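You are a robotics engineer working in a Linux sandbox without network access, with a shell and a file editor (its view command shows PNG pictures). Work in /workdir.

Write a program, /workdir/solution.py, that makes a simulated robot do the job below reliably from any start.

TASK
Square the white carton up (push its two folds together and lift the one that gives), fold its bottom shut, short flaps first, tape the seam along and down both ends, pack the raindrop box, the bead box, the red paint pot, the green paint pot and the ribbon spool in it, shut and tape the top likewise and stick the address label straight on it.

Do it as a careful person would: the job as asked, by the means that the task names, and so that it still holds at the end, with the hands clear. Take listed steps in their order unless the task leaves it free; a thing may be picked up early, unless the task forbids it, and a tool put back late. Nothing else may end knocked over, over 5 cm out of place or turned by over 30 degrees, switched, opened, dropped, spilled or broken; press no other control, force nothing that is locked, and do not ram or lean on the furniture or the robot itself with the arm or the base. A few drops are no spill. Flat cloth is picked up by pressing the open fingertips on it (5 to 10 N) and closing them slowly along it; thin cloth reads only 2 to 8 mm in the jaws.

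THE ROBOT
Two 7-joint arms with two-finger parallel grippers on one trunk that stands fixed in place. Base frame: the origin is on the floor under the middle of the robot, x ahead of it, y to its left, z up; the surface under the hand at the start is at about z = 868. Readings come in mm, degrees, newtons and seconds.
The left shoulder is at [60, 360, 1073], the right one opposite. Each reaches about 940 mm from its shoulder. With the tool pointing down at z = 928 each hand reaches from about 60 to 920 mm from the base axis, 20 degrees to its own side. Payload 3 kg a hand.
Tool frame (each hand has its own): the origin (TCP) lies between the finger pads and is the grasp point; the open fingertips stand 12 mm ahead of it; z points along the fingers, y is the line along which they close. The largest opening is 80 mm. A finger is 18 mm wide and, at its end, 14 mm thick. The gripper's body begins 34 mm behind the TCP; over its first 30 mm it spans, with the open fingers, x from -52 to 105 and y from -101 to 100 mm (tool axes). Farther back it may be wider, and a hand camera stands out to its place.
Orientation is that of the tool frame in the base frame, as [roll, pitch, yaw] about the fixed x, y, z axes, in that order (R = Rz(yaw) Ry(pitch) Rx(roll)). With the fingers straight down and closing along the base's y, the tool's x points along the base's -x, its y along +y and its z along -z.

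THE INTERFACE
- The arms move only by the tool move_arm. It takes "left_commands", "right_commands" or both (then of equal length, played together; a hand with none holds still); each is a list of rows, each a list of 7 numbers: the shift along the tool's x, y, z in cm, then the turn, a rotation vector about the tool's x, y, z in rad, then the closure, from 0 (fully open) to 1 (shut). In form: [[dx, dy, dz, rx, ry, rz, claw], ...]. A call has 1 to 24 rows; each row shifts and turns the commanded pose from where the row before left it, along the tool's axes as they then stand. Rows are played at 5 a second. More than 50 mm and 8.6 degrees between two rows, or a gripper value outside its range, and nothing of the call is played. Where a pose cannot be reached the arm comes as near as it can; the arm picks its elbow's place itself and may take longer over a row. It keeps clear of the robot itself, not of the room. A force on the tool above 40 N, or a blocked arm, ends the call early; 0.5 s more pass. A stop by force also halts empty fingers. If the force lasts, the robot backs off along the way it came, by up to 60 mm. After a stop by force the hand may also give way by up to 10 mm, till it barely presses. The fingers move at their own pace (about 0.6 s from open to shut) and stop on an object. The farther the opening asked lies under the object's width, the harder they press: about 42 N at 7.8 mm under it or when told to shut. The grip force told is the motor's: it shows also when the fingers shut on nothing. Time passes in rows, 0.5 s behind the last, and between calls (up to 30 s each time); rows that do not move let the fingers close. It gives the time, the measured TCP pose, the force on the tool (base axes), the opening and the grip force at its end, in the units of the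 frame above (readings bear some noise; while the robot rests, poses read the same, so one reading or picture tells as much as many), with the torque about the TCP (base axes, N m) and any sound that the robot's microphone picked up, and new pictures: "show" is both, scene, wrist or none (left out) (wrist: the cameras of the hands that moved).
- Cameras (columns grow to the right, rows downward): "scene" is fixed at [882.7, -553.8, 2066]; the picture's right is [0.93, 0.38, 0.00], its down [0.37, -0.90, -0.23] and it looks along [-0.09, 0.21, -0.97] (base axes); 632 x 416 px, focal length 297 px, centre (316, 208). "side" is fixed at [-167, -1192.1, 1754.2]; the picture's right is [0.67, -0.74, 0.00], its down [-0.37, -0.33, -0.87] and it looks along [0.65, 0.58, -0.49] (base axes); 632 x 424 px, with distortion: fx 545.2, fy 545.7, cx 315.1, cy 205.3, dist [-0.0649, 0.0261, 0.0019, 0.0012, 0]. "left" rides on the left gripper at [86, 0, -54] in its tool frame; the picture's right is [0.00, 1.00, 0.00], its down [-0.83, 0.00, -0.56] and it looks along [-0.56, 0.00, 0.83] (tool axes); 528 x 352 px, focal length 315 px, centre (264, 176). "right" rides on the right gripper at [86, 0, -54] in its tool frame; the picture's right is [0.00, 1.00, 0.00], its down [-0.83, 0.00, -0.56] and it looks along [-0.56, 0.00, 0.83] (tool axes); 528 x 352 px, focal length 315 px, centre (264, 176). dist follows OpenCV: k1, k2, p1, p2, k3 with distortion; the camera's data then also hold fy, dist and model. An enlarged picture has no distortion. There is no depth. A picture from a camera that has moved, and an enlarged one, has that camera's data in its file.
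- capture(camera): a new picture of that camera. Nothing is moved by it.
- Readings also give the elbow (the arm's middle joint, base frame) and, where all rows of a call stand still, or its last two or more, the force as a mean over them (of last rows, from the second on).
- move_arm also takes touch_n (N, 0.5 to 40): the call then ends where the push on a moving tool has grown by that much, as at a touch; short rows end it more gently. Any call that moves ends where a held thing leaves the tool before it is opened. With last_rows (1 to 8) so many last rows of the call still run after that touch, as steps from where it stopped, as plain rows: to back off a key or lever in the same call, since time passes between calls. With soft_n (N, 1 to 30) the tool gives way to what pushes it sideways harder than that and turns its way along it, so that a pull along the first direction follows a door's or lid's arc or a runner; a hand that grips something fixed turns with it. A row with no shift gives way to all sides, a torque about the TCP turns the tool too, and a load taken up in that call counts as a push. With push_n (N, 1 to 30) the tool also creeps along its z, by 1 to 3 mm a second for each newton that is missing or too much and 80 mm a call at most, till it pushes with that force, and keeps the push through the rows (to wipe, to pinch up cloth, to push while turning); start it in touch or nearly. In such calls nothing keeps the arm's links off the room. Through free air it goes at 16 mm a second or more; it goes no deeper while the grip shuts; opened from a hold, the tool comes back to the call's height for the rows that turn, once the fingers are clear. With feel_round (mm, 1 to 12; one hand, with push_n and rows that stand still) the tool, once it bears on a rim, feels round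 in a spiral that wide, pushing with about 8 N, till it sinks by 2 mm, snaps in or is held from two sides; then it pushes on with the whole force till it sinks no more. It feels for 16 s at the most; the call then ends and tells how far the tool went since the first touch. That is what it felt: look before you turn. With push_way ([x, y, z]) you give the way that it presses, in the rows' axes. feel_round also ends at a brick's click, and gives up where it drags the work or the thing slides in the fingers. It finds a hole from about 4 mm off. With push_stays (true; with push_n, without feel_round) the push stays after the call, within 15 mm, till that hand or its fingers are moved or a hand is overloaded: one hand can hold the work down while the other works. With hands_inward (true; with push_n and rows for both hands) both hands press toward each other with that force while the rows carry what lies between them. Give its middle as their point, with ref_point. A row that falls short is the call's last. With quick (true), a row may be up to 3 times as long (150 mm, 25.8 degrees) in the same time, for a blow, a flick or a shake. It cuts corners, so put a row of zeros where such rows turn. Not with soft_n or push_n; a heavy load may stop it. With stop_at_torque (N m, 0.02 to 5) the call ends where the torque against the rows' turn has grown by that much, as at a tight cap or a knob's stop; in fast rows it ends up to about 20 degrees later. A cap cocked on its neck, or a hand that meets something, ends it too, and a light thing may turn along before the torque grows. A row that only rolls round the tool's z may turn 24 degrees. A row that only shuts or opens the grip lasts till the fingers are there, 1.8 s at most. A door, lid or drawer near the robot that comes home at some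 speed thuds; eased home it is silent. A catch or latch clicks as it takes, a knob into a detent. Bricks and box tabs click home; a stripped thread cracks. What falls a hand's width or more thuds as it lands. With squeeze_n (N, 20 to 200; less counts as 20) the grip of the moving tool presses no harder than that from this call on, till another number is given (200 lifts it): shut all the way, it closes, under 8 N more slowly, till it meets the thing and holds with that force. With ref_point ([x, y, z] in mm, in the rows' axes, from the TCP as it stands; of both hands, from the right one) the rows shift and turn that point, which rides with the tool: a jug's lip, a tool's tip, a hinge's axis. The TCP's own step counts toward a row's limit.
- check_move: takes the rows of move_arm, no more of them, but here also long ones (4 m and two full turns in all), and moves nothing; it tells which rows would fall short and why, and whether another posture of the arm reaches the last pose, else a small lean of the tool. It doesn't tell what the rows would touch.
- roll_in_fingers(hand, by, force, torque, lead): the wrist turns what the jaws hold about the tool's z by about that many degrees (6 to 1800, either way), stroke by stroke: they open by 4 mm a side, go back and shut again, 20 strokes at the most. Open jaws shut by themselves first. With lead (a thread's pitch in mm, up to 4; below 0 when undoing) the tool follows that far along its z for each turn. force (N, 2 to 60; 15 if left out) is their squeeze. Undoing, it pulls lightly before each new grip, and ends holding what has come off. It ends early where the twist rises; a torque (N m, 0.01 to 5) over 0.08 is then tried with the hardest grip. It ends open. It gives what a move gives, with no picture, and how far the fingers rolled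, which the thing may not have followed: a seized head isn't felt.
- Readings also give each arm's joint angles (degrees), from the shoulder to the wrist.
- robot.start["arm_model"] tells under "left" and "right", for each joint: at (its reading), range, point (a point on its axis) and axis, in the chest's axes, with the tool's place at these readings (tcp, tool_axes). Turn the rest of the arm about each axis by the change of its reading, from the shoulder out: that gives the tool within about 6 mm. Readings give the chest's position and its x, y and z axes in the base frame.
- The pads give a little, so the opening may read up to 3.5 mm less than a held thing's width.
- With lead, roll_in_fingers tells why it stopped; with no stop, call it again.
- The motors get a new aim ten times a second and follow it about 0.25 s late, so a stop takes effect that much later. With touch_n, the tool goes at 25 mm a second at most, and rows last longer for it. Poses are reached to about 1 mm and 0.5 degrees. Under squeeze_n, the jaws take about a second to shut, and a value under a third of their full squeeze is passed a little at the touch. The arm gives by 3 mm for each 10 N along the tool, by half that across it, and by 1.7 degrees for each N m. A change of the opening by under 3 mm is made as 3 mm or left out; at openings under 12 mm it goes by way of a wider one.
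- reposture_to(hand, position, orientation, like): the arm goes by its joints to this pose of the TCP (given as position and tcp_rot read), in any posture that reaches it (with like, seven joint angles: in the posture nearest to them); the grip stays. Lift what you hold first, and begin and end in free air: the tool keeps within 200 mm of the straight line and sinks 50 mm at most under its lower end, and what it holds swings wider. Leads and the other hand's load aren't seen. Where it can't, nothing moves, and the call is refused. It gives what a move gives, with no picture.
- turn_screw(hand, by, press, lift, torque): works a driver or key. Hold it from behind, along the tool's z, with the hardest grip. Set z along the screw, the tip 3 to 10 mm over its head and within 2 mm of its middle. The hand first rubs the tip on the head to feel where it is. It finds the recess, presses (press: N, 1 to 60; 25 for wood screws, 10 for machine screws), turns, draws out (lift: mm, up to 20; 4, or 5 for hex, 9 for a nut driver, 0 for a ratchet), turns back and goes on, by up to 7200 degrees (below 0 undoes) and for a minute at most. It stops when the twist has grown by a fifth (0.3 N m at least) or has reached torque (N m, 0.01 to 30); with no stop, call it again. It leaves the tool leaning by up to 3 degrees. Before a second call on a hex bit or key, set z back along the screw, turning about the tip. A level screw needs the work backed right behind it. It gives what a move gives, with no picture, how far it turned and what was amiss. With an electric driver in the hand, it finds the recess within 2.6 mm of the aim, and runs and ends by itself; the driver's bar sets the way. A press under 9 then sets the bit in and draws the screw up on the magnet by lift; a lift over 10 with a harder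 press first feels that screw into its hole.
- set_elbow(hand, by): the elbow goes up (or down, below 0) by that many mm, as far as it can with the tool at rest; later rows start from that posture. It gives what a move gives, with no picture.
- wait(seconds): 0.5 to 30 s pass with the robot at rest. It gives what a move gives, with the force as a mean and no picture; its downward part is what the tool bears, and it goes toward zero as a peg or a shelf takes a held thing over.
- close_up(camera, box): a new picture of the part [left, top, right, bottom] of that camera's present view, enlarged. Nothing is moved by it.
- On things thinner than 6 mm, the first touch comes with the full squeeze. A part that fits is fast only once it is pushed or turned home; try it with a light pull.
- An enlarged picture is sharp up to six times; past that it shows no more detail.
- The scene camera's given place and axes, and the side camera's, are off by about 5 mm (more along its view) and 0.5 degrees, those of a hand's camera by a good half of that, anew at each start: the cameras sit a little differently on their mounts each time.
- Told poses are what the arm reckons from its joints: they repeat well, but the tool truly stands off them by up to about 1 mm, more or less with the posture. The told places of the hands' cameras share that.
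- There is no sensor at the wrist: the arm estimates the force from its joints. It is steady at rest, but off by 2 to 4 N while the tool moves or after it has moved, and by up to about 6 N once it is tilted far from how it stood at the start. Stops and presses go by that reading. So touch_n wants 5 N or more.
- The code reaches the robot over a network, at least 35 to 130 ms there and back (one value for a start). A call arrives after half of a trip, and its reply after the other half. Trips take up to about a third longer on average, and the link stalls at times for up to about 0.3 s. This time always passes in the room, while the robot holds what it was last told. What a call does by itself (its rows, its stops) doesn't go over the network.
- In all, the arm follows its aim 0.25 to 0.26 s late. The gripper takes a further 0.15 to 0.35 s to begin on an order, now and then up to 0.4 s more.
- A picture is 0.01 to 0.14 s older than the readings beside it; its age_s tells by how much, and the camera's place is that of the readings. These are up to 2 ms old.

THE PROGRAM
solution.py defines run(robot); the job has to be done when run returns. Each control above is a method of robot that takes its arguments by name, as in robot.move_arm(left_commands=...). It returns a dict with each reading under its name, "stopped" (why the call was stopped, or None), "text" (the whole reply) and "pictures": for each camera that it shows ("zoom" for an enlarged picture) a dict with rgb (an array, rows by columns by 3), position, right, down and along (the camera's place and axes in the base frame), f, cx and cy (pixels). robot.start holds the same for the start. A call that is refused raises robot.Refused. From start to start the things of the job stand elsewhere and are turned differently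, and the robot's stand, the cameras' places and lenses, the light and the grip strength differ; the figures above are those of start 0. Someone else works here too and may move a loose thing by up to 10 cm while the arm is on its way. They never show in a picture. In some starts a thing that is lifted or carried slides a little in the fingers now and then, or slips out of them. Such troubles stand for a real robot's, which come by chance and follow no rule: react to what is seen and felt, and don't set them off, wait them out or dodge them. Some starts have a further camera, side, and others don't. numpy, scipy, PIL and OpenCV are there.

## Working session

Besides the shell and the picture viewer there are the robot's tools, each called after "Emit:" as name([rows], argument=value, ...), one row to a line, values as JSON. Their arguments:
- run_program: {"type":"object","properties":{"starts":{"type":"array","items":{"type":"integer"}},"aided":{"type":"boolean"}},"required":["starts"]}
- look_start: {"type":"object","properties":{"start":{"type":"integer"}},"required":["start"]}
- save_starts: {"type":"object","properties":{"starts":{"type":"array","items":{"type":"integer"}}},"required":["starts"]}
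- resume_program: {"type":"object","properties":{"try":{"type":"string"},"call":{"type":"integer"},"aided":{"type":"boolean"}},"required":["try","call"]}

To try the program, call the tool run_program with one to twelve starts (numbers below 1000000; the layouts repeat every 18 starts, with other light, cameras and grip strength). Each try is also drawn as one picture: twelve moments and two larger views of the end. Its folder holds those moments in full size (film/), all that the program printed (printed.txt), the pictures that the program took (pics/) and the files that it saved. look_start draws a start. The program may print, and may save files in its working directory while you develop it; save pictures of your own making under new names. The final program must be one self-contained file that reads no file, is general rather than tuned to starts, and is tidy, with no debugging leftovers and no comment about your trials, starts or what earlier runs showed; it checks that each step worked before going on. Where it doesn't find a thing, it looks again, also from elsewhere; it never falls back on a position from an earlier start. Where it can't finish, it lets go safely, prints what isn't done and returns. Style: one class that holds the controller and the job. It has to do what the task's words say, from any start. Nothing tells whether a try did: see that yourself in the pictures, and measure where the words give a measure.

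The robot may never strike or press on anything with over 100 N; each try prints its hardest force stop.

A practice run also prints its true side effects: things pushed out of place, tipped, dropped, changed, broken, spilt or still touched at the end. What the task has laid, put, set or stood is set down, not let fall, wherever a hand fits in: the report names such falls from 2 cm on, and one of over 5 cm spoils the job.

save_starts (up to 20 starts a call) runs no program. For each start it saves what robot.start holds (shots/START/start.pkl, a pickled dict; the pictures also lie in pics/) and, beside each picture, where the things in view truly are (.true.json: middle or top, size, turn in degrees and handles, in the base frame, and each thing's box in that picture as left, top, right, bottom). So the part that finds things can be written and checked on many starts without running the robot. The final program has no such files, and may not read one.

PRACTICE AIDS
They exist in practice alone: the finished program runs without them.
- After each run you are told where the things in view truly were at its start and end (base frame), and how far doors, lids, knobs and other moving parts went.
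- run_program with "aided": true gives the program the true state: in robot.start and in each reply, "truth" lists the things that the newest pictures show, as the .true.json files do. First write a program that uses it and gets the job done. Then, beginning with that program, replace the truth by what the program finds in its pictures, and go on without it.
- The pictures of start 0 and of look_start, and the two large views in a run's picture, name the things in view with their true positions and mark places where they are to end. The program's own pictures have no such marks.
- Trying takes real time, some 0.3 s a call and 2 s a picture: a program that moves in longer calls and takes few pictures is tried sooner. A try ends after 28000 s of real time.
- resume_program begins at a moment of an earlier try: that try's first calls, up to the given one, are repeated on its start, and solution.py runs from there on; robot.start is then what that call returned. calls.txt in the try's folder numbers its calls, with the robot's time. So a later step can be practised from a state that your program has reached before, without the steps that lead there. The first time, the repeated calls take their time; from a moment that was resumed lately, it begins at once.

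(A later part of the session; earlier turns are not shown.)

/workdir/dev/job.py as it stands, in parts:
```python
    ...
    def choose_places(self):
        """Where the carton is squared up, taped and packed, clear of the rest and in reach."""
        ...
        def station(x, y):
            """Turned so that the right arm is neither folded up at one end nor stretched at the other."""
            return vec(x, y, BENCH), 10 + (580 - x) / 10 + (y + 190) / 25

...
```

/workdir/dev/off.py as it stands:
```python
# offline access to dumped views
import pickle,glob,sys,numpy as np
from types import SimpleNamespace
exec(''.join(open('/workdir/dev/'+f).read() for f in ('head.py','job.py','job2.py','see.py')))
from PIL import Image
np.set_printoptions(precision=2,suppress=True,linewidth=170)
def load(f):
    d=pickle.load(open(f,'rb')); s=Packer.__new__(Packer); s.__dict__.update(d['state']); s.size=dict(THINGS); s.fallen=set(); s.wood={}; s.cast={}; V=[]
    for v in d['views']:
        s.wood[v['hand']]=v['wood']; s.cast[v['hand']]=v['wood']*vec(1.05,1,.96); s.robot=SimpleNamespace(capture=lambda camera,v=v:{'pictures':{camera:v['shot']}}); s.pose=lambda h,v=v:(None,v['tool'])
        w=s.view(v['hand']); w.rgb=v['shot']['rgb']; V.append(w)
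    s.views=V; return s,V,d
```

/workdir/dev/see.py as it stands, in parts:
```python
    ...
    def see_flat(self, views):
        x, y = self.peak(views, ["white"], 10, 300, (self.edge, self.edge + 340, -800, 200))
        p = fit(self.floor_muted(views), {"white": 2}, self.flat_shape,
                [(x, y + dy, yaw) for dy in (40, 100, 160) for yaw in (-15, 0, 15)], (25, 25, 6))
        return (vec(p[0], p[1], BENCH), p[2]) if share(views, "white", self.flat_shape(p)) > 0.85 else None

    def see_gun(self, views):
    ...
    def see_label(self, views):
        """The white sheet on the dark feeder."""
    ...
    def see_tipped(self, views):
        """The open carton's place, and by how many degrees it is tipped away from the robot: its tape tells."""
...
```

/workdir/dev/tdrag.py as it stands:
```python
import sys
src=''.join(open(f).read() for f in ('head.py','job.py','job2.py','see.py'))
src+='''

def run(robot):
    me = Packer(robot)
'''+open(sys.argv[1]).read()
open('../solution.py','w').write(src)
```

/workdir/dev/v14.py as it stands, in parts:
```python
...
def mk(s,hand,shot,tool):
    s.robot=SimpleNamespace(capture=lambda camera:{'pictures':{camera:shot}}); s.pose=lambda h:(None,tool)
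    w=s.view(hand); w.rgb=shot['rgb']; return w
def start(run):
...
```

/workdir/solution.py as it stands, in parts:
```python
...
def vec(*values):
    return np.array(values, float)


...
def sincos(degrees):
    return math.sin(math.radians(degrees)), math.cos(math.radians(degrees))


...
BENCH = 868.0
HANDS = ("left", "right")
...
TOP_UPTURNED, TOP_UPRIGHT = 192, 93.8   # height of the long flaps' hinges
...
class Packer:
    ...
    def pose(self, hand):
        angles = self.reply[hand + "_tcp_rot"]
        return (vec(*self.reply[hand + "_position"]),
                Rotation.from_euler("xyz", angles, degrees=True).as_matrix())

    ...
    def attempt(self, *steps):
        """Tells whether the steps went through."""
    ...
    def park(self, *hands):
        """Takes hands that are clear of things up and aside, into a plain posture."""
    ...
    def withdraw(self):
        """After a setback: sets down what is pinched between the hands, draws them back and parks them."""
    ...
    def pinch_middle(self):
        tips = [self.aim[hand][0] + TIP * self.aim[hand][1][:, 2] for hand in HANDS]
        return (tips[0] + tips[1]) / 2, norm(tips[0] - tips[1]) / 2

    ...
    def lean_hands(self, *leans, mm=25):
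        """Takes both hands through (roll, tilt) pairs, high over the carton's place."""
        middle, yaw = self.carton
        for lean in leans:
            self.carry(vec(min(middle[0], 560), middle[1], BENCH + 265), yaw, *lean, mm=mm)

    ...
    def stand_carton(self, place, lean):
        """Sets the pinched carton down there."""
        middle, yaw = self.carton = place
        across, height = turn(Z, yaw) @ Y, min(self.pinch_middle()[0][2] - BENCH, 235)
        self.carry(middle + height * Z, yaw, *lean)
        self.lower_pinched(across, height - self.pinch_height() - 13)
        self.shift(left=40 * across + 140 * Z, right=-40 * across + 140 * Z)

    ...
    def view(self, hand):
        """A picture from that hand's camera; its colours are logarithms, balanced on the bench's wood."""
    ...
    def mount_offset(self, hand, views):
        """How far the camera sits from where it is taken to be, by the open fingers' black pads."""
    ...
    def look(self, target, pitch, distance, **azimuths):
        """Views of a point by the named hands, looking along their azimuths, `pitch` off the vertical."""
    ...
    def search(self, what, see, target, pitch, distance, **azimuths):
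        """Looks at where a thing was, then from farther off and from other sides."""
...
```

```bash
cd /workdir/dev; cat see.py
```

```text
    # ------------------------------------------------------------------ seeing

    def balance(self, hand, rgb):
        """The colour of the bench's wood in a picture.

        Each camera's cast is taken from its first picture, in which the bench lies ahead of the fingers."""
        if hand not in self.cast:
            band = rgb[FINGER_ROW - 80:FINGER_ROW].reshape(-1, 3)
            warmth = band[:, 0] / band[:, 2]
            self.cast[hand] = self.wood[hand] = np.median(band[warmth > np.median(warmth)], axis=0)
        red, green, blue = np.log(rgb / self.cast[hand]).transpose(2, 0, 1)
        wood = (abs(red - green) < 0.12) & (abs(red - blue) < 0.25)
        if wood.mean() > 0.12:
            self.wood[hand] = np.median(rgb[wood & (red >= np.median(red[wood]))], axis=0)
        return self.wood[hand]

    def view(self, hand):
        """A picture from that hand's camera; its colours are logarithms, balanced on the bench's wood."""
        shot = self.robot.capture(camera=hand)["pictures"][hand]
        rgb = cv2.GaussianBlur(shot["rgb"].astype(np.float32), (0, 0), 0.8) + 4
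        wood = self.balance(hand, rgb)
        logs = np.log(rgb / wood * vec(1.26, 1, 0.66)).astype(np.float32)
        tool, free = self.pose(hand)[1], np.ones(rgb.shape[:2], np.float32)
        free[FINGER_ROW:] = 0
        return SimpleNamespace(
            hand=hand, tool=tool, eye=vec(*shot["position"]) + tool @ self.mount[hand],
            axes=np.array([shot["right"], shot["down"], shot["along"]]), focus=shot["f"],
            centre=vec(shot["cx"], shot["cy"]) - 0.5, free=free,
            red=logs[..., 0] - logs[..., 1], blue=logs[..., 2] - logs[..., 1],
            light=np.log(rgb.max(axis=2) / wood[0]).astype(np.float32))

    def mount_offset(self, hand, views):
        """How far the camera sits from where it is taken to be, by the open fingers' black pads."""
        view = views[-1]
        dark = np.max([each.light for each in views], axis=0) < -1
        dark[:FINGER_ROW - 10] = False
        labels, count = ndimage.label(ndimage.binary_opening(dark, np.ones((5, 5))))
        pads = sorted((np.argwhere(labels == k + 1) for k in range(count)), key=len)[-2:]
        if len(pads) < 2:
            return np.zeros(3)
        first, second = sorted(pads, key=lambda pad: pad[0, 1])
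        a, b = first[:, 1].max() + 0.5, second[:, 1].min() - 0.5
        pixel = vec((a + b) / 2, (first[0, 0] + second[0, 0]) / 2 - 0.5)
        seen = vec(*(pixel - view.centre), view.focus) * 2 * PAD_CORNER[1] / max(b - a, 1)
        offset = PAD_CORNER * vec(1, 0, 1) - view.tool.T @ view.axes.T @ seen - CAMERA
        return offset - self.mount[hand] if norm(offset) < 25 else np.zeros(3)

    def peak(self, views, colours, height, size, region):
        """The place in the region (x0, x1, y0, y1) where a patch of that size has most of the colours."""
        xs, ys = np.arange(region[0], region[1], 3.0), np.arange(region[2], region[3], 3.0)
        grid = np.stack(np.meshgrid(xs, ys, [BENCH + height], indexing="ij"), axis=-1)[:, :, 0]
        seen = sum(sample(view, view.free, grid) for view in views)
        plan = 1
        for rank, colour in enumerate(colours):
            amount = sum(sample(view, shade(view, colour), grid) for view in views) / np.maximum(seen, 1)
            amount = cv2.GaussianBlur(amount, (0, 0), size / 9, borderType=cv2.BORDER_CONSTANT)
            plan = plan * (np.minimum(amount, 0.25) + 0.05 if rank else amount)
        return grid[np.unravel_index(plan.argmax(), plan.shape)][:2]

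    def see_edge(self, views):
        """x of the bench's front edge; its face reaches 30 mm down."""
        xs = np.arange(300.0, 700, 2)
        grid = np.stack(np.meshgrid(xs, np.arange(-600.0, 300, 6), [BENCH - 30], indexing="ij"), axis=-1)[:, :, 0]
        seen = sum(sample(view, view.free, grid) for view in views).sum(axis=1)
        top = sum(sample(view, np.maximum(shade(view, "wood"), shade(view, "paper")), grid) for view in views)
        return float(xs[np.cumsum((top.sum(axis=1) - 0.6 * seen)[::-1])[::-1].argmax()])

    def see_left_end(self, views):
        ys = np.arange(0.0, 560, 3)
        grid = np.stack(np.meshgrid(np.arange(180.0, 430, 6) + self.edge, ys, [BENCH]), axis=-1)[:, :, 0]
        brown = sum(sample(view, shade(view, "brown") - 0.45 * view.free, grid) for view in views)
        return float(ys[np.cumsum(brown.sum(axis=1)[::-1])[::-1].argmax()])

    def floor_muted(self, views):
        """The views with half weight on the floor in front of the bench, which may look as white as card."""
        muted = []
        for view in views:
            a, b, c = view.axes @ np.cross(vec(self.edge, 0, BENCH) - view.eye, Y)
            rows, columns = np.indices(view.free.shape)
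            floor = a * (columns - view.centre[0]) + b * (rows - view.centre[1]) + c * view.focus < 0
            muted.append(SimpleNamespace(**{**vars(view), "free": np.where(floor, view.free / 2, view.free)}))
        return muted

    def flat_shape(self, p):
        return [block(p, p[2], FLAT, BENCH + 3, BENCH + 10)]

    def gun_shape(self, p):
        """Its red hub and handle."""
        return [drum(p[:2] + (turn(Z, p[2]) @ GUN_ROLL)[:2], 36, BENCH + 53, BENCH + 54),
                block(p, p[2], (-152, -23, -25, -5), BENCH + 16, BENCH + 43)]

    def label_shape(self, p):
        return [block(p, p[2], LABEL, BENCH + LABEL_HEIGHT, BENCH + LABEL_HEIGHT)]

    def carton_shape(self, p):
        """After x, y, yaw and skew come the angles of the flaps that stand up: long ones first."""
        M = turn(Z, p[2]) @ np.column_stack([X, turn(Z, p[3]) @ Y, Z])
        solids = [block(0 * Z, 0, BODY, -self.top, 0)]
        for out, angle in zip((Y, -Y, X, -X), p[4:]):
            s, c = sincos(angle)
            reach, half = (LONG_HINGE, 114) if out[1] else (SHORT_HINGE, 98)
            solids.append(np.array([out * (reach - s * up + c * thick) + Z * (c * up + s * thick - 4 * abs(out[0]))
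                                    + vec(-out[1], out[0], 0) * along
                                    for up in (0, FLAP) for thick in (-1.8, 1.8) for along in (-half, half)]))
        return [solid @ M.T + (p[0], p[1], BENCH + self.top) for solid in solids]

    def see_flat(self, views):
        x, y = self.peak(views, ["white"], 10, 300, (self.edge, self.edge + 340, -800, 200))
        p = fit(self.floor_muted(views), {"white": 2}, self.flat_shape,
                [(x, y + dy, yaw) for dy in (40, 100, 160) for yaw in (-15, 0, 15)], (25, 25, 6))
        return (vec(p[0], p[1], BENCH), p[2]) if share(views, "white", self.flat_shape(p)) > 0.85 else None

    def see_gun(self, views):
        def by_hub(p):
            return vec(*(p[:2] - (turn(Z, p[2]) @ GUN_ROLL)[:2]), p[2])

        x, y = self.peak(views, ["red"], 53, 70, (self.edge, self.edge + 400, -950, -300))
        p = by_hub(fit(views, {"red": 2}, lambda p: self.gun_shape(by_hub(p)),
                       [(x, y, yaw) for yaw in range(-90, 91, 4)], (8, 8, 3)))
        return (vec(p[0], p[1], BENCH + 29), p[2]) if share(views, "red", self.gun_shape(p)) > 0.7 else None

    def see_label(self, views):
        """The white sheet on the dark feeder."""
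        x, y = self.peak(views, ["dark"], 45, 150, (self.edge + 150, self.edge + 500, -300, 350))
        z = BENCH + LABEL_HEIGHT
        rough = fit(views, {"dark": 2, "white": 1}, lambda p: [block(p, p[2], FEEDER, BENCH, z)],
                    [(x + dx, y + dy, yaw) for dx in range(-60, 61, 20) for dy in (-30, 0, 30) for yaw in (-30, 0, 30)],
                    (15, 15, 10))
        p = fit(views, {"paper": 2}, self.label_shape,
                [(rough[0], rough[1], wrap(rough[2] + by, 90)) for by in range(-30, 31, 10)], (10, 10, 6))
        found = share(views, "paper", self.label_shape(p)) > 0.65 and norm(rough[:2] - p[:2]) < 45
        return (vec(p[0], p[1], z), p[2]) if found else None

    def thing_shape(self, name, size, p):
        """An upright pot shows its colour on the lid alone."""
        width, length, height, is_round = size
        if is_round:
            lid = "pot" in name and name not in self.fallen
            return [drum(p, width / 2, BENCH + (height - 10 if lid else 0), BENCH + height)]
        if THINGS[name][3]:
            lying = drum(0 * Z, width / 2, -length / 2, length / 2) @ (turn(Z, p[2]) @ turn(Y, 90)).T
            return [lying + (p[0], p[1], BENCH + height / 2)]
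        return [block(p, p[2], (-length / 2, length / 2, -width / 2, width / 2), BENCH, BENCH + height)]

    def see_thing(self, name, views, region):
        """By its colour, with little weight on its white parts; notes on which side a fallen one lies."""
        width, length, height, is_round = THINGS[name]
        sizes, colours = [THINGS[name]], {COLOURS[name]: 2, "white": 1.1}
        if name in self.fallen:
            colours["white"] = 1.6
            sizes += [(width, height, width, False)] if is_round else [
                (height, length, width, False), (height, width, length, False)]
        x, y = self.peak(views, [COLOURS[name], "white"], height - 8, length, region)
        fits = []
        for size in sizes:
            shape, count = functools.partial(self.thing_shape, name, size), 2 if size[3] else 3
            guesses = [(x + dx, y + dy, yaw)[:count] for dx in (-10, 0, 10) for dy in (-10, 0, 10)
                       for yaw in ([0] if size[3] else range(-90, 90, 20))]
            p = fit(views, colours, shape, guesses, (5, 5, 10)[:count])
            if not size[3]:
                corners = outline(p, p[2], *around((0, 0), (size[1] - size[0]) / 2))
                p = fit(views, colours, shape, [p, *((*corner, p[2] + 90) for corner in corners)], (5, 5, 10))
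            likely = 1.15 if size == self.size[name] else 1
            fits.append((likely * cover(views, scores(views, colours), shape(p))[0], size, (*p, 0)))
        _, size, p = max(fits)
        if share(views, COLOURS[name], self.thing_shape(name, size, p)) < (0.15 if name in self.fallen else 0.25):
            return None
        self.size[name] = size
        return vec(p[0], p[1], BENCH), p[2]

    def near_carton(self):
        """Guesses at its x, y and yaw."""
        (x, y, _), yaw = self.carton
        return [(x + dx, y + dy, yaw + by) for dx in range(-80, 81, 40) for dy in range(-80, 81, 40)
                for by in (-15, 0, 15)]

    def see_carton(self, views):
        """Near where it was: its place, its skew and the angles of its flaps."""
        muted, guesses = self.floor_muted(views), [(*guess, 0) for guess in self.near_carton()]
        p = fit(muted, {"white": 2}, lambda p: self.carton_shape([*p, *self.flaps]), guesses, (15, 15, 6, 6))
        p = vec(*p, *self.flaps)
        if self.flaps == AJAR:
            guesses = [(*p[:4], *pair) for pair in itertools.product((-15, 47, 88), repeat=2)]
            p = fit(muted, {"white": 2}, self.carton_shape, guesses, (4, 4, 2, 2, 6, 6))
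        self.views = views
        found = share(views, "white", self.carton_shape(p)) > 0.7 and abs(p[3]) < 45
        return ((vec(p[0], p[1], BENCH), p[2]), p[3], p[4:]) if found else None

    def see_tipped(self, views):
        """The open carton's place, and by how many degrees it is tipped away from the robot: its tape tells."""
        def solid(half, height, p):
            return [block(p, p[2], (-half, half, -HALF_WIDE, HALF_WIDE), BENCH, BENCH + height)]

        muted, fits = self.floor_muted(views), []
        for size in ((HALF_LONG, TOP_UPTURNED), (TOP_UPTURNED / 2, 2 * HALF_LONG)):
            p = fit(muted, {"white": 2}, functools.partial(solid, *size), self.near_carton(), (15, 15, 6))
            fits.append((cover(muted, scores(muted, {"white": 2}), solid(*size, p))[0], size, tuple(p)))
        _, (half, height), p = max(fits)
        near, far = (share(views, "tape", [block(p, p[2], (end * (half - 40), end * (half - 12), -10, 10),
                                                 BENCH + height, BENCH + height)]) > 0.5 for end in (-1, 1))
        lying = height > TOP_UPTURNED
        if share(views, "white", solid(half, height, p)) < 0.7 or lying == (near == far):
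            return None
        return (vec(p[0], p[1], BENCH), p[2]), (90 if near else 270) if lying else 180 * near

    def stayed(self, place, shape, colour, *hands):
        """Whether a thing still lies under the hands that are about to take it."""
        views, before = [self.view(hand) for hand in hands], vec(*place[0][:2], place[1])
        p = fit(self.floor_muted(views), {colour: 2}, shape, [before], (8, 8, 3))
        return share(views, colour, shape(p)) > 0.6 and (abs(p - before) < (16, 12, 5)).all()

    def handle_width(self):
        """Of the tape gun in the right hand, in pixels, along the upper rows of that hand's picture."""
        view = self.view("right")
        red = ndimage.binary_closing((view.red + view.blue)[:30] > 0.25, np.ones((1, 9)))
        middle = round(view.centre[0])
        widths = red[:, middle:].cumprod(axis=1).sum(axis=1) + red[:, middle - 1::-1].cumprod(axis=1).sum(axis=1)
        return max(float(np.median(widths)), 1)

    def patch(self, xs, ys, zs):
        """A block in the carton's frame."""
        return [np.array([self.at(*corner) for corner in itertools.product(xs, ys, zs)])]

    def tape_shows(self):
        """All along the seam, on the near end, which the right hand's camera faces, and on the far one."""
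        def on_end(end, views):
            return share(views, "tape", self.patch((end * HALF_LONG,), (-10, 10), (-42, -4))) > 0.7

        pieces = [self.patch((x, x + 50), (-10, 10), (2,)) for x in (-100, -50, 0, 50)]
        if not (all(share(self.views, "tape", piece) > 0.7 for piece in pieces) and on_end(-1, self.views[1:])):
            return False
        behind = self.look(self.at(HALF_LONG + 50, 0, -25), 12, 175, right=self.carton[1] + 180)
        self.park("right")
        return on_end(1, behind)

    def label_shows(self):
        """Its print makes the flap's light uneven."""
        grid = np.array([[self.at(x, LABEL_PLACE + y, 2) for x in range(-50, 51, 2)] for y in range(-20, 40, 2)])
        return any(sample(view, view.light, grid).std() > 0.04 for view in self.views)

    def lies_inside(self, name):
        """Looks down into the open carton for a thing's colour, from where the hand is and then from all sides."""
        inside = self.patch((-110, 110), (-95, 95), (-self.top, -40))
        for yaw in (None, 90, -90):
            if yaw:
                self.travel("left", self.carton[0], self.carton[1] + yaw, 80)
            self.move(left=[(None,)] * 2)
            view = self.view("left")
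            if cover([view], [shade(view, COLOURS[name])], inside)[0] > 150:
                return True
        return False

    # ----------------------------------------------------------------- looking

    def look(self, target, pitch, distance, **azimuths):
        """Views of a point by the named hands, looking along their azimuths, `pitch` off the vertical."""
        ways = {}
        for hand, way in azimuths.items():
            M, (s, c) = turn(Z, way), sincos(pitch)
            R = M @ turn(Y, CAMERA_PITCH - pitch - 8) @ down()
            p = (target[hand] if isinstance(target, dict) else target) - distance * M @ vec(s, 0, -c) - R @ CAMERA
            ways[hand] = self.swing(hand, p, way, 80)[:-1] + [(p, R, 80)] * 3
        self.move(**ways)
        return [self.view(hand) for hand in azimuths]

    def search(self, what, see, target, pitch, distance, **azimuths):
        """Looks at where a thing was, then from farther off and from other sides."""
        both = HANDS if len(azimuths) > 1 else ()
        for farther, aside in ((0, 0), (120, 0), (120, 20), (120, -20)):
            self.park(*both)
            views = self.look(target, pitch, distance + farther,
                              **{hand: way + aside for hand, way in azimuths.items()})
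            self.park(*both)
            found = see(views)
            if found:
                return found
        raise Stuck(f"could not find the {what}")

    def survey(self):
        """Finds the bench's edge and everything on it, and where the cameras sit on the hands."""
        self.park(*HANDS)
        views = []
        for aside in (0, 170, -170):
            for x, y, pitch, distance, way in ((500, 0, 24, 480, 0), (700, 0, 44, 590, 0), (560, 130, 24, 500, 20)):
                targets = {"left": vec(x, 60 + y + aside, BENCH), "right": vec(x, -480 + y + aside, BENCH)}
                views += self.look(targets, pitch, distance, left=way, right=way)
            for hand in HANDS:
                own = [view for view in views if view.hand == hand]
                offset = self.mount_offset(hand, own)
                self.mount[hand] = self.mount[hand] + offset
                for view in own:
                    view.eye += view.tool @ offset
            self.edge = self.see_edge(views)
            self.left_end = self.see_left_end(views)
            self.flat, self.gun, self.label = self.see_flat(views), self.see_gun(views), self.see_label(views)
            region = (self.edge, self.edge + 450, -330, self.left_end)
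            self.things = {name: self.see_thing(name, views, region) for name in THINGS}
            places = {"carton": self.flat, "tape gun": self.gun, "label": self.label, **self.things}
            missing = [name for name, place in places.items() if place is None]
            if not missing:
                return
        raise Stuck("could not find the " + ", the ".join(missing))

    def find_flat(self):
        middle = self.flat[0] + turn(Z, self.flat[1]) @ vec(0, -100, 0)
        self.flat = self.search("flat carton", self.see_flat, middle, 34, 480, left=-50, right=45)

    def find_carton(self):
        """Tells the angles of its flaps."""
        for _ in range(3):
            before = self.carton[0]
            self.carton, self.skew, angles = self.search(
                "carton", self.see_carton, before + 60 * Z, 42, 500, left=-50, right=50)
            if norm(self.carton[0] - before) < 40:
                break
        return angles

    def find_gun(self):
        for _ in range(3):
            before, yaw = self.gun
            self.gun = self.search("tape gun", self.see_gun, before - turn(Z, yaw) @ X * 30, 22, 310, right=yaw)
            if norm(self.gun[0] - before) < 25:
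                return

    def find_label(self):
        self.label = self.search("label", self.see_label, self.label[0], 42, 340, left=azimuth("left", self.label[0]))

    def find_thing(self, name, hand):
        """Looks where it was, then along the bench."""
        self.park(*(other for other in HANDS if other != hand))
        self.rise(hand, BENCH + 125 if self.carton is None else OVER_FLAPS)
        for middle in [self.things[name][0]] + [vec(self.edge + 180, y, BENCH) for y in (200, -100)]:
            with contextlib.suppress(Stuck):
                self.things[name] = self.search(name, lambda views: self.see_thing(name, views, around(middle, 220)),
                                                middle, 30, 420, **{hand: azimuth(hand, middle)})
                return
        raise Stuck(f"could not find the {name}")
```

```bash
cd /workdir/dev; sed -n 270,428p job.py; ls ../runs | tail -30; cat ../runs/123_start10017/calls.txt | sed -n 400,430p
```

```text
        if not self.squeeze(M @ Y, 24, 32):
            raise Stuck("the flat carton's folds were not felt")
        touch = {hand: (M.T @ (self.pose(hand)[0] - middle))[1] for hand in HANDS}
        give = {hand: (M.T @ (self.aim[hand][0] - middle))[1] - touch[hand] for hand in HANDS}

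        def lift(*angles):
            """From 64 degrees on the wall bears on the left hand's housing, which goes along."""
            ways = {"left": [], "right": []}
            for angle in angles:
                s, c = sincos(angle)
                share = np.interp(angle, (10, 20, 50, 70), (1, 0.6, 0.3, 0.1))
                lean = np.interp(angle, (10, 55), (0, 10))
                along = 76 * (vec(*sincos(max(angle, 64))) - sincos(64))
                ways["left"].append(at(touch["left"] + share * give["left"] + lean * 0.3 - along[1],
                                       15.5 + lean * 0.4 + along[0], turn(X, -lean) @ down(-90)))
                ways["right"].append(at(touch["right"] + share * give["right"] + 200 * (1 - c),
                                        16 + 200 * s - min(angle / 20, 2)))
            self.must(mm=8, **ways)

        lift(5, 10)
        lift(20, 30, 40, 50)
        lift(60, 70)
        lift(80, 86)
        if self.feel("right", -Z, 6, 14, step=1) is None:
            raise Stuck("the carton did not come up")
        wall = touch["right"] - 37 + 190
        far = wall + 2 * HALF_LONG
        self.must(mm=10, left=[at(far + 65, 40)])
        self.must(left=[at(far + 110, 190, down(-90)), at(far + 125, 190, down(), 62),
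                        at(far + 50, PINCH, frame(-Y, -X))])
        self.must(mm=8, left=[at(far + TIP + 1, PINCH)])

        def swung(tilt, opening, z):
            """The right hand turns level while its outer finger keeps the wall up."""
            R = turn(X, tilt) @ down()
            corner = R @ vec(0, -opening / 2, TIP)
            return at(wall - 1 - corner[1] - max(tilt - 90, 0) / 4, z - corner[2], R, opening)

        self.must(mm=8, deg=5, right=[swung(*pose) for pose in (
            (25, 70, 191), (45, 45, 190), (70, 28, 190), (97, 28, 190), (97, 14, 188), (97, 0, 186),
            (97, 0, 186), (90, 0, 186), (90, 20, 167), (90, 40, 147), (90, 62, PINCH - 31), (90, 62, PINCH - 31))])
        if not self.squeeze(M @ Y, 7, 14):
            raise Stuck("the squared carton was not felt between the hands")

    def squeeze(self, across, newtons, limit):
        """Brings the hands together till they press with that force."""
        def push():
            return (self.force("left") - self.force("right")) @ across / 2

        before, gone = push(), 0
        while gone < limit:
            missing = newtons - (push() - before)
            if missing <= 0:
                return True
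            step = float(np.clip(missing * 0.16, 0.5, 2))
            self.shift(left=-across * step, right=across * step)
            gone += step
        return False

    def carry(self, middle, yaw, roll, tilt=0, mm=25):
        """Moves what is pinched between the hands; at roll 0 their cameras are on top."""
        half = self.pinch_half
        ways = {}
        for hand in HANDS:
            R = turn(Z, yaw) @ turn(Y, roll) @ frame(-SIDE[hand] * Y, Z) @ turn(Y, -tilt)
            tip = middle + turn(Z, yaw) @ Y * SIDE[hand] * (half + 9 * abs(sincos(tilt)[0]))
            ways[hand] = [(tip - TIP * R[:, 2], R)]
        self.must(mm=mm, deg=6, **ways)

    def pinch_middle(self):
        tips = [self.aim[hand][0] + TIP * self.aim[hand][1][:, 2] for hand in HANDS]
        return (tips[0] + tips[1]) / 2, norm(tips[0] - tips[1]) / 2

    def sink(self, depth, step=6, newtons=12):
        """Lowers what is pinched, step by step as it may have slipped; tells whether it came to bear."""
        before, count = self.force("left")[2] + self.force("right")[2], math.ceil(depth / step)
        for _ in range(count):
            self.shift(left=-depth / count * Z, right=-depth / count * Z)
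            if self.force("left")[2] + self.force("right")[2] - before > newtons:
                return True
        return False

    def lower_pinched(self, across, depth=0):
        """Sets what is pinched down on the bench, a little more than `depth` under it, and draws the hands back."""
        if not self.sink(depth):
            self.sink(27, step=1.5, newtons=5)
        self.pinch_half = None
        self.shift(mm=3, left=9 * across, right=-9 * across)
        self.shift(left=50 * across + 30 * Z, right=-50 * across + 30 * Z)

    def stand_up(self):
        """Stands the tube on its top flaps, and bends it past square once so that it stays."""
        middle, self.pinch_half = self.pinch_middle()
        goal = vec(self.edge + 120, self.station[0][1], BENCH)
        held = goal + vec(PINCH - HALF_WIDE, 0, 146 + 9)
        self.carry(vec(middle[0], middle[1], held[2] + 110), self.flat[1], -90)
        self.carry(held + 110 * Z, 0, 0)
        if self.sink(110):
            self.shift(mm=6, left=12 * Z, right=12 * Z)
        bends = [sincos(angle) for angle in (10, 20, 30, 40, 30, 20, 10, 0)]
        self.must(mm=15, **{hand: [(self.aim[hand][0] + SHORT_HINGE * vec((side - 1) * s, side * (c - 1), 0),)
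                                   for s, c in bends] for hand, side in SIDE.items()})
        self.lower_pinched(Y)
        self.carton, self.top = (goal, 90), TOP_UPTURNED

    def erect(self):
        for _ in range(3):
            self.clear_bench()
            self.slide_flat()
            if self.attempt(self.square_up):
                self.stand_up()
                return
            self.withdraw()
        raise Stuck("could not square the carton up")

    def flap_grip(self, hand, splay=0, skew=0, lift=0, back=0):
        """Way point for jaws round that hand's long flap, bent outward by `splay`."""
        side = SIDE[hand]
        (s, c), (ahead, aside) = sincos(splay), sincos(skew)
        return self.at(side * (55 - LONG_HINGE * ahead), side * (LONG_HINGE * aside + FLAP_GRIP * s),
                       FLAP_GRIP * c + lift, turn(X, -side * splay) @ down(-90 - 90 * side), back=back)

    def grip_flaps(self):
        """Takes both long flaps. The palms bear on their edges first, so that the carton stays."""
        splay, skew = -self.flaps[0], self.skew
        for hand in HANDS:
            above = self.flap_grip(hand, splay, skew, back=68)
            self.must(**{hand: self.swing(hand, above[0], self.carton[1] - 90 - 90 * SIDE[hand], 44) + [above]})
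            self.true_up(hand)
            self.must(mm=15, **{hand: [self.flap_grip(hand, splay, skew, back=4)]})
        if all(self.feel(hand, self.aim[hand][1][:, 2], 3, 10) for hand in HANDS):
            self.must(**{hand: [(None, None, 0)] * 5 for hand in HANDS})
        if not all(1.5 < self.width(hand) < 8 for hand in HANDS):
            raise Stuck("a long flap is not in the jaws")

    def place_carton(self, place, flaps):
        """Carries the open carton there by its long flaps, squares it, and bends them as asked."""
        for slack in (1, 1, 1, 1.5, 2, 2):
            self.find_carton()
            middle, yaw = self.carton
            if (norm(middle - place[0]) < 12 * slack and abs(yaw - place[1]) < 5 * slack and abs(self.skew) < 5
                    and self.flaps == flaps):
                return
            if not self.attempt(self.grip_flaps):
                self.withdraw()
                continue
            if not self.attempt(lambda: self.carry_by_flaps(place, flaps)):
                self.carton = vec(*self.pinch_middle()[0][:2], BENCH), self.heading("right")
                self.move(mm=4, options={"touch_n": 8}, **{hand: [(self.aim[hand][0] - 12 * Z,)] for hand in HANDS})
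            self.must(**{hand: [(None, None, 44)] * 4 for hand in HANDS})
            for hand in HANDS[::-1]:
                self.shift(**{hand: -75 * self.aim[hand][1][:, 2]})
                self.park(hand)
        raise Stuck("could not set the carton square in its place")

    def carry_by_flaps(self, place, flaps):
        (middle, yaw), splay = self.carton, -self.flaps[0]
        ways = {hand: [self.flap_grip(hand, splay, self.skew, 12)] for hand in HANDS}
        for k in np.linspace(0, 1, 10)[1:]:
118_start9004
118_start9005
118_start9007
118_start9008
118_start9010
118_start9011
118_start9013
118_start9014
118_start9016
118_start9017
119_start9010
120_start9010
121_start9010
122_start9008
123_start10008
123_start10009
123_start10011
123_start10012
123_start10014
123_start10016
123_start10017
123_start10018
123_start10020
123_start10023
123_start10024
123_start10025
124_start10017
125_start10017
126_start10017
127_start10017
400 606.4 s move_arm
401 607.1 s move_arm
402 608.0 s move_arm
403 608.8 s move_arm
404 609.6 s move_arm
405 610.6 s move_arm
406 611.4 s move_arm
407 612.8 s move_arm
408 614.3 s move_arm
409 616.1 s move_arm
410 619.7 s move_arm
411 623.3 s move_arm
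412 625.3 s move_arm
413 627.0 s move_arm
414 629.4 s move_arm
415 631.4 s move_arm
416 633.4 s move_arm
417 635.2 s move_arm
418 637.0 s move_arm
419 640.8 s move_arm
420 642.3 s reposture_to
421 644.2 s reposture_to
```

```bash
cd /workdir/dev; cat > v23.py <<'EOF'
import sys
from v14 import *
run=sys.argv[1]
s,P,names,V=start(run)
s.flat, s.gun, s.label = s.see_flat(V), s.see_gun(V), s.see_label(V); s.choose_places()
print(run,'station',s.station)
pairs=[(a,b) for a,b in zip(names,names[1:]) if int(a.split('_')[0])>100 and a.endswith('left') and b.endswith('right') and int(b.split('_')[0])==int(a.split('_')[0])+1]
for a,b in pairs:
    if not int(sys.argv[2])<int(a.split('_')[0])<int(sys.argv[3]): continue
    s.carton=s.station
    W=[mk(s,*P[a]),mk(s,*P[b])]
    r=s.see_tipped(W)
    print(a, None if r is None else (r[0][0][:2].round(0), round(r[0][1],1), r[1]))
EOF
ls ../runs/123_start10008/pics | grep png | tr '\n' ' '; echo; ls ../runs/123_start10017/pics | grep png| tr '\n' ' '; echo; for r in 124 125 126 127; do ls ../runs/${r}_start10017/pics | grep png| tr '\n' ' '; echo; done; python3 v23.py 123_start10008 250 520; python3 v23.py 123_start10017 250 520
```

```text
000_left.png 000_right.png 000_scene.png 000_side.png 004_left.png 005_right.png 007_left.png 008_right.png 010_left.png 011_right.png 015_left.png 017_left.png 020_left.png 022_left.png 028_right.png 035_left.png 039_left.png 062_left.png 065_left.png 070_right.png 094_left.png 098_left.png 099_right.png 129_left.png 130_right.png 135_left.png 136_right.png 203_left.png 204_right.png 236_left.png 237_right.png 312_left.png 313_right.png 316_right.png 336_right.png 339_right.png 344_right.png 348_right.png 350_right.png 352_right.png 368_right.png 435_left.png 436_right.png 441_right.png 446_right.png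 487_left.png 489_left.png 491_left.png 493_left.png 495_left.png 498_left.png 499_right.png 528_left.png 529_right.png 534_left.png 549_left.png 552_left.png 557_left.png 576_left.png 596_left.png 599_left.png 619_left.png 623_left.png 642_left.png 645_left.png 665_left.png 669_left.png 670_right.png 699_left.png 700_right.png 774_left.png 775_right.png 778_right.png 797_right.png 800_right.png 805_right.png 809_right.png 811_right.png 813_right.png 826_right.png 891_left.png 892_right.png 896_right.png 900_right.png 926_left.png 927_right.png 930_left.png 936_left.png 987_left.png 988_right.png 
000_left.png 000_right.png 000_scene.png 000_side.png 004_left.png 005_right.png 007_left.png 008_right.png 010_left.png 011_right.png 015_left.png 017_left.png 020_left.png 022_left.png 026_left.png 048_left.png 050_left.png 054_left.png 083_left.png 105_left.png 109_left.png 110_right.png 140_left.png 141_right.png 146_left.png 147_right.png 209_left.png 210_right.png 239_left.png 240_right.png 312_left.png 313_right.png 316_right.png 334_right.png 337_right.png 342_right.png 346_right.png 348_right.png 350_right.png 363_right.png 428_left.png 429_right.png 433_right.png 439_right.png 
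462_scene.png 463_right.png 464_left.png 

459_scene.png 461_scene.png 463_scene.png 465_scene.png 467_scene.png 469_scene.png 471_scene.png 473_scene.png 475_scene.png 
458_scene.png 459_left.png 460_right.png 
123_start10008 station (array([ 646., -120.,  868.]), 6.2)
312_left (array([ 645., -120.]), np.float64(7.3), 0)
435_left (array([ 645., -121.]), np.float64(7.9), 180)
498_left (array([ 645., -121.]), np.float64(9.7), 0)
123_start10017 station (array([ 606., -175.,  868.]), 8.0)
312_left (array([ 605., -177.]), np.float64(10.2), 0)
428_left (array([ 605., -177.]), np.float64(11.5), 180)ls: cannot access '../runs/125_start10017/pics': No such file or directory
```

```bash
cd /workdir/dev; cat > v23.py <<'EOF'
import sys
from v14 import *
for run in sys.argv[1:]:
    s,P,names,V=start(run)
    s.flat, s.gun, s.label = s.see_flat(V), s.see_gun(V), s.see_label(V); s.choose_places()
    num=lambda n:int(n.split('_')[0])
    pairs=[(a,b) for a,b in zip(names,names[1:]) if num(a)>100 and a.endswith('left') and b.endswith('right') and num(b)==num(a)+1]
    # first pair followed within 12 calls by two right pictures, after the taping
    out=[]
    for i,(a,b) in enumerate(pairs):
        k=names.index(b)
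        prev=names[k-6:k-1]
        if all(n.endswith('right') for n in prev):
            for a,b in pairs[i:i+2]:
                s.carton=s.station
                r=s.see_tipped([mk(s,*P[a]),mk(s,*P[b])])
                out.append((a, None if r is None else ((r[0][0]-s.station[0])[:2].round(0).tolist(), round(float(r[0][1]-s.station[1]),1), r[1])))
            break
    print(run,out,flush=True)
EOF
(python3 v23.py $(ls ../runs | grep -E '^118_') > o1.txt 2>&1 &) ; python3 v23.py $(ls ../runs | grep -E '^123_') > o2.txt 2>&1; sleep 5; cat o1.txt o2.txt
```

```text
118_start9002 [('414_left', ([-1.0, -2.0], 1.6, 180)), ('479_left', ([-1.0, -5.0], 5.2, 0))]
118_start9003 [('438_left', ([-6.0, -4.0], 1.6, 180)), ('500_left', ([-8.0, -7.0], 3.8, 0))]
118_start9004 [('455_left', ([-3.0, 2.0], 6.2, 180)), ('514_left', ([-5.0, -1.0], 7.9, 0))]
118_start9005 [('408_left', ([-6.0, -2.0], 4.0, 180)), ('465_left', ([-7.0, -3.0], 5.3, 0))]
118_start9007 [('425_left', ([-11.0, 5.0], 5.6, 180)), ('490_left', ([-11.0, 8.0], 6.8, 0))]
118_start9008 [('428_left', ([-6.0, -2.0], 2.7, 180)), ('491_left', ([-7.0, -2.0], 4.6, 0))]
118_start9010 [('436_left', ([-9.0, 0.0], 1.8, 180)), ('497_left', ([-13.0, 0.0], 3.5, 0))]
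118_start9011 [('431_left', ([-5.0, -4.0], 2.7, 180)), ('495_left', ([-8.0, -3.0], 4.6, 0))]
118_start9013 [('430_left', ([-3.0, -1.0], 3.4, 180)), ('492_left', ([-5.0, -2.0], 5.2, 0))]
118_start9014 [('415_left', ([-1.0, -4.0], 2.5, 180)), ('476_left', ([-4.0, -7.0], 4.3, 0))]
118_start9016 [('464_left', ([-4.0, -0.0], 2.2, 180)), ('526_left', ([-3.0, -1.0], 3.4, 0))]
118_start9017 [('416_left', ([-0.0, -1.0], 1.5, 180)), ('480_left', ([3.0, 2.0], 3.7, 0))]
123_start10008 [('435_left', ([-1.0, -1.0], 1.7, 180)), ('498_left', ([-1.0, -1.0], 3.5, 0))]
123_start10009 [('408_left', ([-4.0, -1.0], 4.9, 180)), ('469_left', ([1.0, 0.0], 5.6, 0))]
123_start10011 [('412_left', ([-1.0, -9.0], 2.0, 180)), ('474_left', ([-4.0, -14.0], 4.6, 0))]
123_start10012 [('431_left', ([-5.0, -3.0], 1.1, 180)), ('491_left', ([-8.0, -5.0], 2.6, 0))]
123_start10014 [('401_left', ([-1.0, -7.0], 1.7, 180)), ('464_left', ([1.0, -6.0], 3.9, 0))]
123_start10016 [('433_left', ([-6.0, 3.0], 1.1, 180)), ('495_left', ([-10.0, 3.0], 4.3, 0))]
123_start10017 [('428_left', ([-1.0, -2.0], 3.5, 180))]
123_start10018 [('444_left', ([2.0, -0.0], 5.3, 180)), ('506_left', ([3.0, -4.0], 6.5, 0))]
123_start10020 [('457_left', ([-3.0, 1.0], 0.6, 180)), ('519_left', ([-0.0, 3.0], 2.9, 0))]
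123_start10023 [('387_left', ([-8.0, 2.0], 0.4, 180)), ('451_left', ([-9.0, 2.0], 3.1, 0))]
123_start10024 [('464_left', ([-5.0, -3.0], 0.5, 180)), ('523_left', ([-10.0, -3.0], 3.6, 0))]
123_start10025 [('409_left', ([-2.0, -4.0], 2.0, 180)), ('495_left', ([-5.0, -8.0], 5.0, 0))]
```

```bash
cd /workdir/dev; cat > body1.txt <<'EOF'
    me.edge = 470
    place = me.carton = vec(605, -177, BENCH), 11.5
    me.top, me.flaps = TOP_UPTURNED, ()
    if me.pose("left")[0][1] < 200:
        me.pinch_half = me.pinch_middle()[1] - 9 * abs(sincos(40)[0])
        me.top = TOP_UPRIGHT
        print(me.pinch_middle(), me.attempt(lambda: me.stand_carton(place, (0, 40))))
    me.park(*HANDS)
    views = []
    for x, y, pitch, distance, way in ((500, 0, 24, 480, 0), (700, 0, 44, 590, 0), (560, 130, 24, 500, 20)):
        targets = {"left": vec(x, 160 + y, BENCH), "right": vec(x, -480 + y, BENCH)}
        views += me.look(targets, pitch, distance, left=way, right=way)
    for hand in HANDS:
        me.mount[hand] = me.mount_offset(hand, [view for view in views if view.hand == hand])
    for _ in range(4):
        me.carton, tipped = me.search("carton", me.see_tipped, place[0] + 70 * Z, 42, 500, left=-50, right=50)
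        print(me.carton, tipped)
        if not tipped:
            break
        if not me.attempt(functools.partial(me.roll_on, tipped, place)):
            me.withdraw()
EOF
python3 tdrag.py body1.txt; python3 -c "import py_compile; py_compile.compile('../solution.py')"
```

```text
(no output)
```

Emit:
resume_program(try="123_start10017", call=412)

```text
start 10017: the program ran to its end; ended at 816 s after 160 calls; force stops 0; side effects: none; picture: runs/128_start10017/film.png
truly, at the start (base frame, mm): white carton middle [725.0, -197.0, 870.0], turned -104.0 degrees; raindrop box middle [730.0, 9.0, 884.0], turned 17.0 degrees; white carton inside top [687.0, -187.0, 971.0], turned -104.0 degrees; bead box middle [701.0, 164.0, 885.0], turned -5.0 degrees; red paint pot middle [647.0, 241.0, 890.0], turned 9.0 degrees; green paint pot middle [520.0, 59.0, 890.0], turned 46.0 degrees; ribbon spool middle [606.0, 117.0, 881.0], turned -147.0 degrees; address label middle [871.0, -29.0, 943.0], turned -88.0 degrees; white carton back bottom flap middle [582.0, -366.0, 881.0], turned to 0.0 degrees (shut 90.0, open 0.0); white carton left bottom flap middle [640.0, -159.0, 877.0], turned to 0.0 degrees (shut 90.0, open 0.0); white carton front bottom flap middle [632.0, -173.0, 870.0], turned to 0.0 degrees (shut 90.0, open 0.0); white carton right bottom flap middle [582.0, -382.0, 873.0], turned to -0.0 degrees (shut 90.0, open 0.0); white carton back wall middle [676.0, -390.0, 881.0], turned to 178.0 degrees (shut 90.0, open 0.0); white carton left wall middle [729.0, -182.0, 877.0], turned to 2.0 degrees (shut 90.0, open 0.0); white carton right wall middle [672.0, -405.0, 873.0], turned to 2.0 degrees (shut 90.0, open 0.0); white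 carton left top flap middle [819.0, -205.0, 877.0], turned to 0.0 degrees (shut 90.0, open 0.0)
truly, at the end (base frame, mm): white carton middle [580.0, -77.0, 915.0], turned 11.0 degrees; raindrop box middle [518.0, 210.0, 884.0], turned 90.0 degrees; white carton inside top [601.0, -177.0, 877.0], turned 11.0 degrees; bead box middle [701.0, 164.0, 885.0], turned -5.0 degrees; red paint pot middle [647.0, 241.0, 890.0], turned 9.0 degrees; green paint pot middle [519.0, 90.0, 890.0], turned 46.0 degrees; ribbon spool middle [606.0, 117.0, 881.0], turned -147.0 degrees; address label middle [871.0, -29.0, 943.0], turned -88.0 degrees; white carton left top flap middle [489.0, -198.0, 1009.0], turned to 0.1 degrees (shut 90.0, open 0.0); white carton back top flap middle [626.0, -273.0, 1014.0], turned to 1.3 degrees (shut 90.0, open 0.0); white carton left wall middle [489.0, -199.0, 917.0], turned to 88.2 degrees (shut 90.0, open 0.0); white carton back wall middle [627.0, -275.0, 918.0], turned to 91.8 degrees (shut 90.0, open 0.0)
truly, parts that move: white carton back bottom flap turns from 90 (shut) to 0 (open) degrees: 0 at the start, 0 to 89.8 on the way, 89.2 at the end; white carton left bottom flap turns from 90 (shut) to 0 (open) degrees: 0 at the start, 0 to 89.8 on the way, 89.8 at the end; white carton front bottom flap turns from 90 (shut) to 0 (open) degrees: 0 at the start, 0 to 90 on the way, 89.7 at the end; white carton right bottom flap turns from 90 (shut) to 0 (open) degrees: -0 at the start, -0 to 89.8 on the way, 89.7 at the end; white carton back wall turns from 90 (shut) to 0 (open) degrees: 178 at the start, 91.8 to 178 on the way, 91.8 at the end; white carton left wall turns from 90 (shut) to 0 (open) degrees: 2 at the start, 2 to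 88.2 on the way, 88.2 at the end; white carton right wall turns from 90 (shut) to 0 (open) degrees: 2 at the start, 2 to 88.2 on the way, 88.2 at the end; white carton left top flap turns from 90 (shut) to 0 (open) degrees: 0 at the start, 0 to 0.1 on the way, 0.1 at the end
(array([ 561.20523214, -176.85269296, 1133.52860898]), 109.0219243885192) True
(array([ 619.10228644, -179.52503949,  868.        ]), np.float64(11.865315352423346)) 90
(array([ 604.66542239, -179.46060641,  868.        ]), np.float64(11.628333005917248)) 180
(array([ 602.69663218, -178.2564576 ,  868.        ]), np.float64(12.080221611911877)) 0
```

View /workdir/runs/128_start10017/film.png

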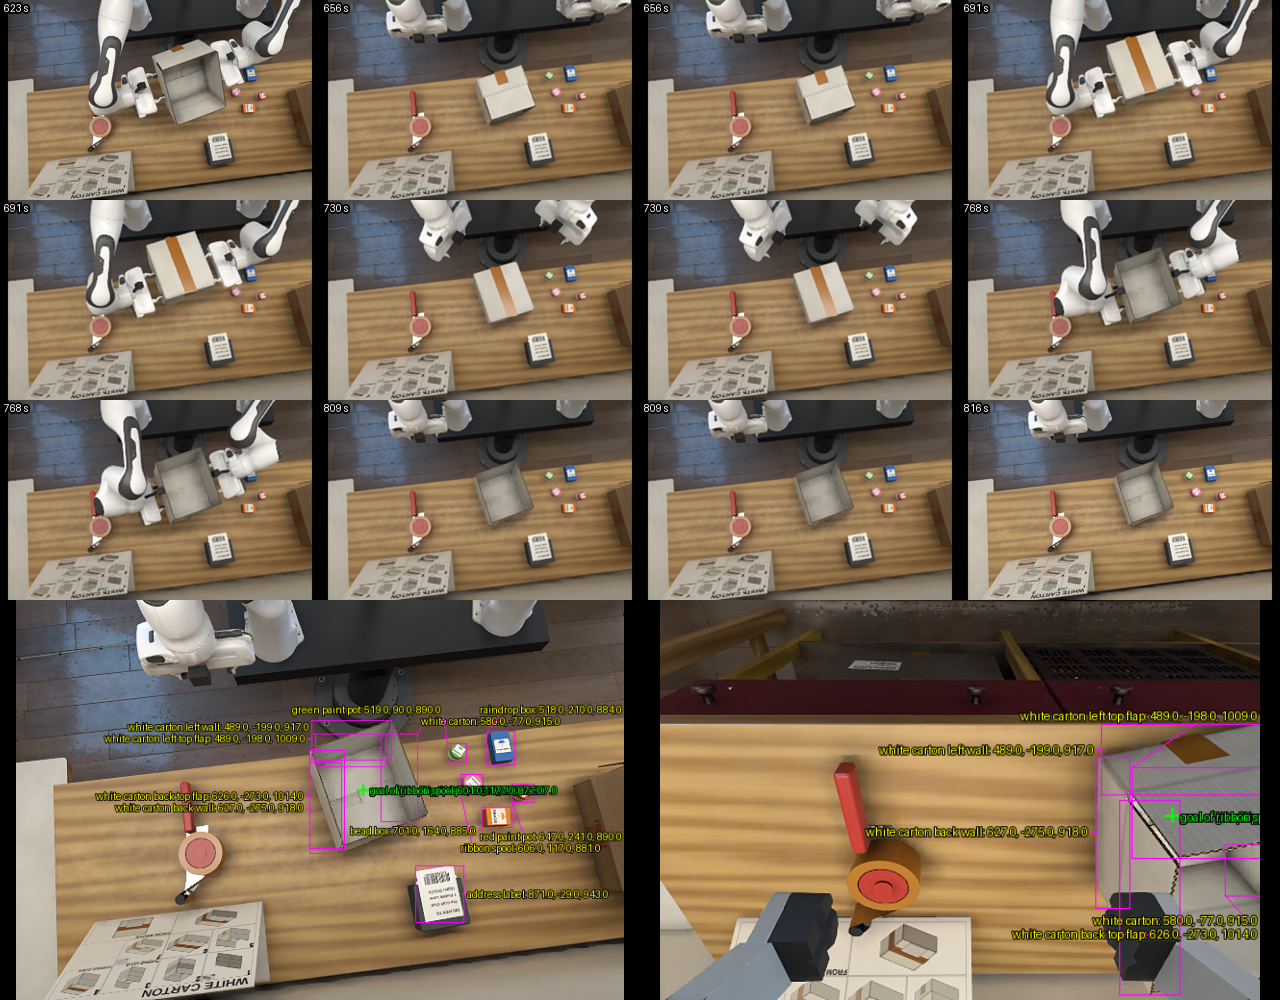

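```bash
cd /workdir/dev; python3 - <<'EOF'
b=open('body1.txt').read()
b=b.replace('''        me.pinch_half = me.pinch_middle()[1] - 9 * abs(sincos(40)[0])
''','''        me.pinch_half = me.pinch_middle()[1] - 9 * abs(sincos(35)[0])
        me.lean_hands((-180, -35), (-180, 0))
        me.lean_hands((-90, 0), (-50, 0), (-50, 20))
''').replace('me.stand_carton(place, (0, 40))','me.stand_carton(place, (-50, 20))')
open('body2.txt','w').write(b)
EOF
python3 tdrag.py body2.txt; python3 -c "import py_compile; py_compile.compile('../solution.py')"
```

```text
(no output)
```

Emit:
resume_program(try="123_start10017", call=408)

```text
start 10017: the program ran to its end; ended at 681 s after 61 calls; force stops 0; side effects: none; picture: runs/129_start10017/film.png
truly, at the start (base frame, mm): white carton middle [725.0, -197.0, 870.0], turned -104.0 degrees; raindrop box middle [730.0, 9.0, 884.0], turned 17.0 degrees; white carton inside top [687.0, -187.0, 971.0], turned -104.0 degrees; bead box middle [701.0, 164.0, 885.0], turned -5.0 degrees; red paint pot middle [647.0, 241.0, 890.0], turned 9.0 degrees; green paint pot middle [520.0, 59.0, 890.0], turned 46.0 degrees; ribbon spool middle [606.0, 117.0, 881.0], turned -147.0 degrees; address label middle [871.0, -29.0, 943.0], turned -88.0 degrees; white carton back bottom flap middle [582.0, -366.0, 881.0], turned to 0.0 degrees (shut 90.0, open 0.0); white carton left bottom flap middle [640.0, -159.0, 877.0], turned to 0.0 degrees (shut 90.0, open 0.0); white carton front bottom flap middle [632.0, -173.0, 870.0], turned to 0.0 degrees (shut 90.0, open 0.0); white carton right bottom flap middle [582.0, -382.0, 873.0], turned to -0.0 degrees (shut 90.0, open 0.0); white carton back wall middle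 [676.0, -390.0, 881.0], turned to 178.0 degrees (shut 90.0, open 0.0); white carton left wall middle [729.0, -182.0, 877.0], turned to 2.0 degrees (shut 90.0, open 0.0); white carton right wall middle [672.0, -405.0, 873.0], turned to 2.0 degrees (shut 90.0, open 0.0); white carton left top flap middle [819.0, -205.0, 877.0], turned to 0.0 degrees (shut 90.0, open 0.0)
truly, at the end (base frame, mm): white carton middle [585.0, -78.0, 915.0], turned 5.0 degrees; raindrop box middle [518.0, 210.0, 884.0], turned 90.0 degrees; white carton inside top [593.0, -180.0, 876.0], turned 5.0 degrees; bead box middle [701.0, 164.0, 885.0], turned -5.0 degrees; red paint pot middle [647.0, 241.0, 890.0], turned 9.0 degrees; green paint pot middle [519.0, 90.0, 890.0], turned 46.0 degrees; ribbon spool middle [606.0, 117.0, 881.0], turned -147.0 degrees; address label middle [871.0, -29.0, 943.0], turned -88.0 degrees; white carton back top flap middle [607.0, -280.0, 1013.0], turned to 0.5 degrees (shut 90.0, open 0.0); white carton left top flap middle [480.0, -188.0, 1008.0], turned to 0.1 degrees (shut 90.0, open 0.0); white carton back wall middle [607.0, -281.0, 917.0], turned to 91.9 degrees (shut 90.0, open 0.0); white carton left wall middle [480.0, -189.0, 916.0], turned to 88.1 degrees (shut 90.0, open 0.0)
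truly, parts that move: white carton back bottom flap turns from 90 (shut) to 0 (open) degrees: 0 at the start, 0 to 89.9 on the way, 89.6 at the end; white carton left bottom flap turns from 90 (shut) to 0 (open) degrees: 0 at the start, 0 to 89.9 on the way, 89.8 at the end; white carton front bottom flap turns from 90 (shut) to 0 (open) degrees: 0 at the start, 0 to 90.1 on the way, 89.9 at the end; white carton right bottom flap turns from 90 (shut) to 0 (open) degrees: -0 at the start, -0 to 89.9 on the way, 89.8 at the end; white carton back wall turns from 90 (shut) to 0 (open) degrees: 178 at the start, 91.9 to 178 on the way, 91.9 at the end; white carton left wall turns from 90 (shut) to 0 (open) degrees: 2 at the start, 2 to 88.1 on the way, 88.1 at the end; white carton right wall turns from 90 (shut) to 0 (open) degrees: 2 at the start, 2 to 88.1 on the way, 88.1 at the end; white carton left top flap turns from 90 (shut) to 0 (open) degrees: 0 at the start, 0 to 0.1 on the way, 0.1 at the end
(array([ 560., -177., 1133.]), 106.39944619549776) True
(array([ 595.35863634, -180.78676144,  868.        ]), np.float64(5.364376299250253)) 0
```

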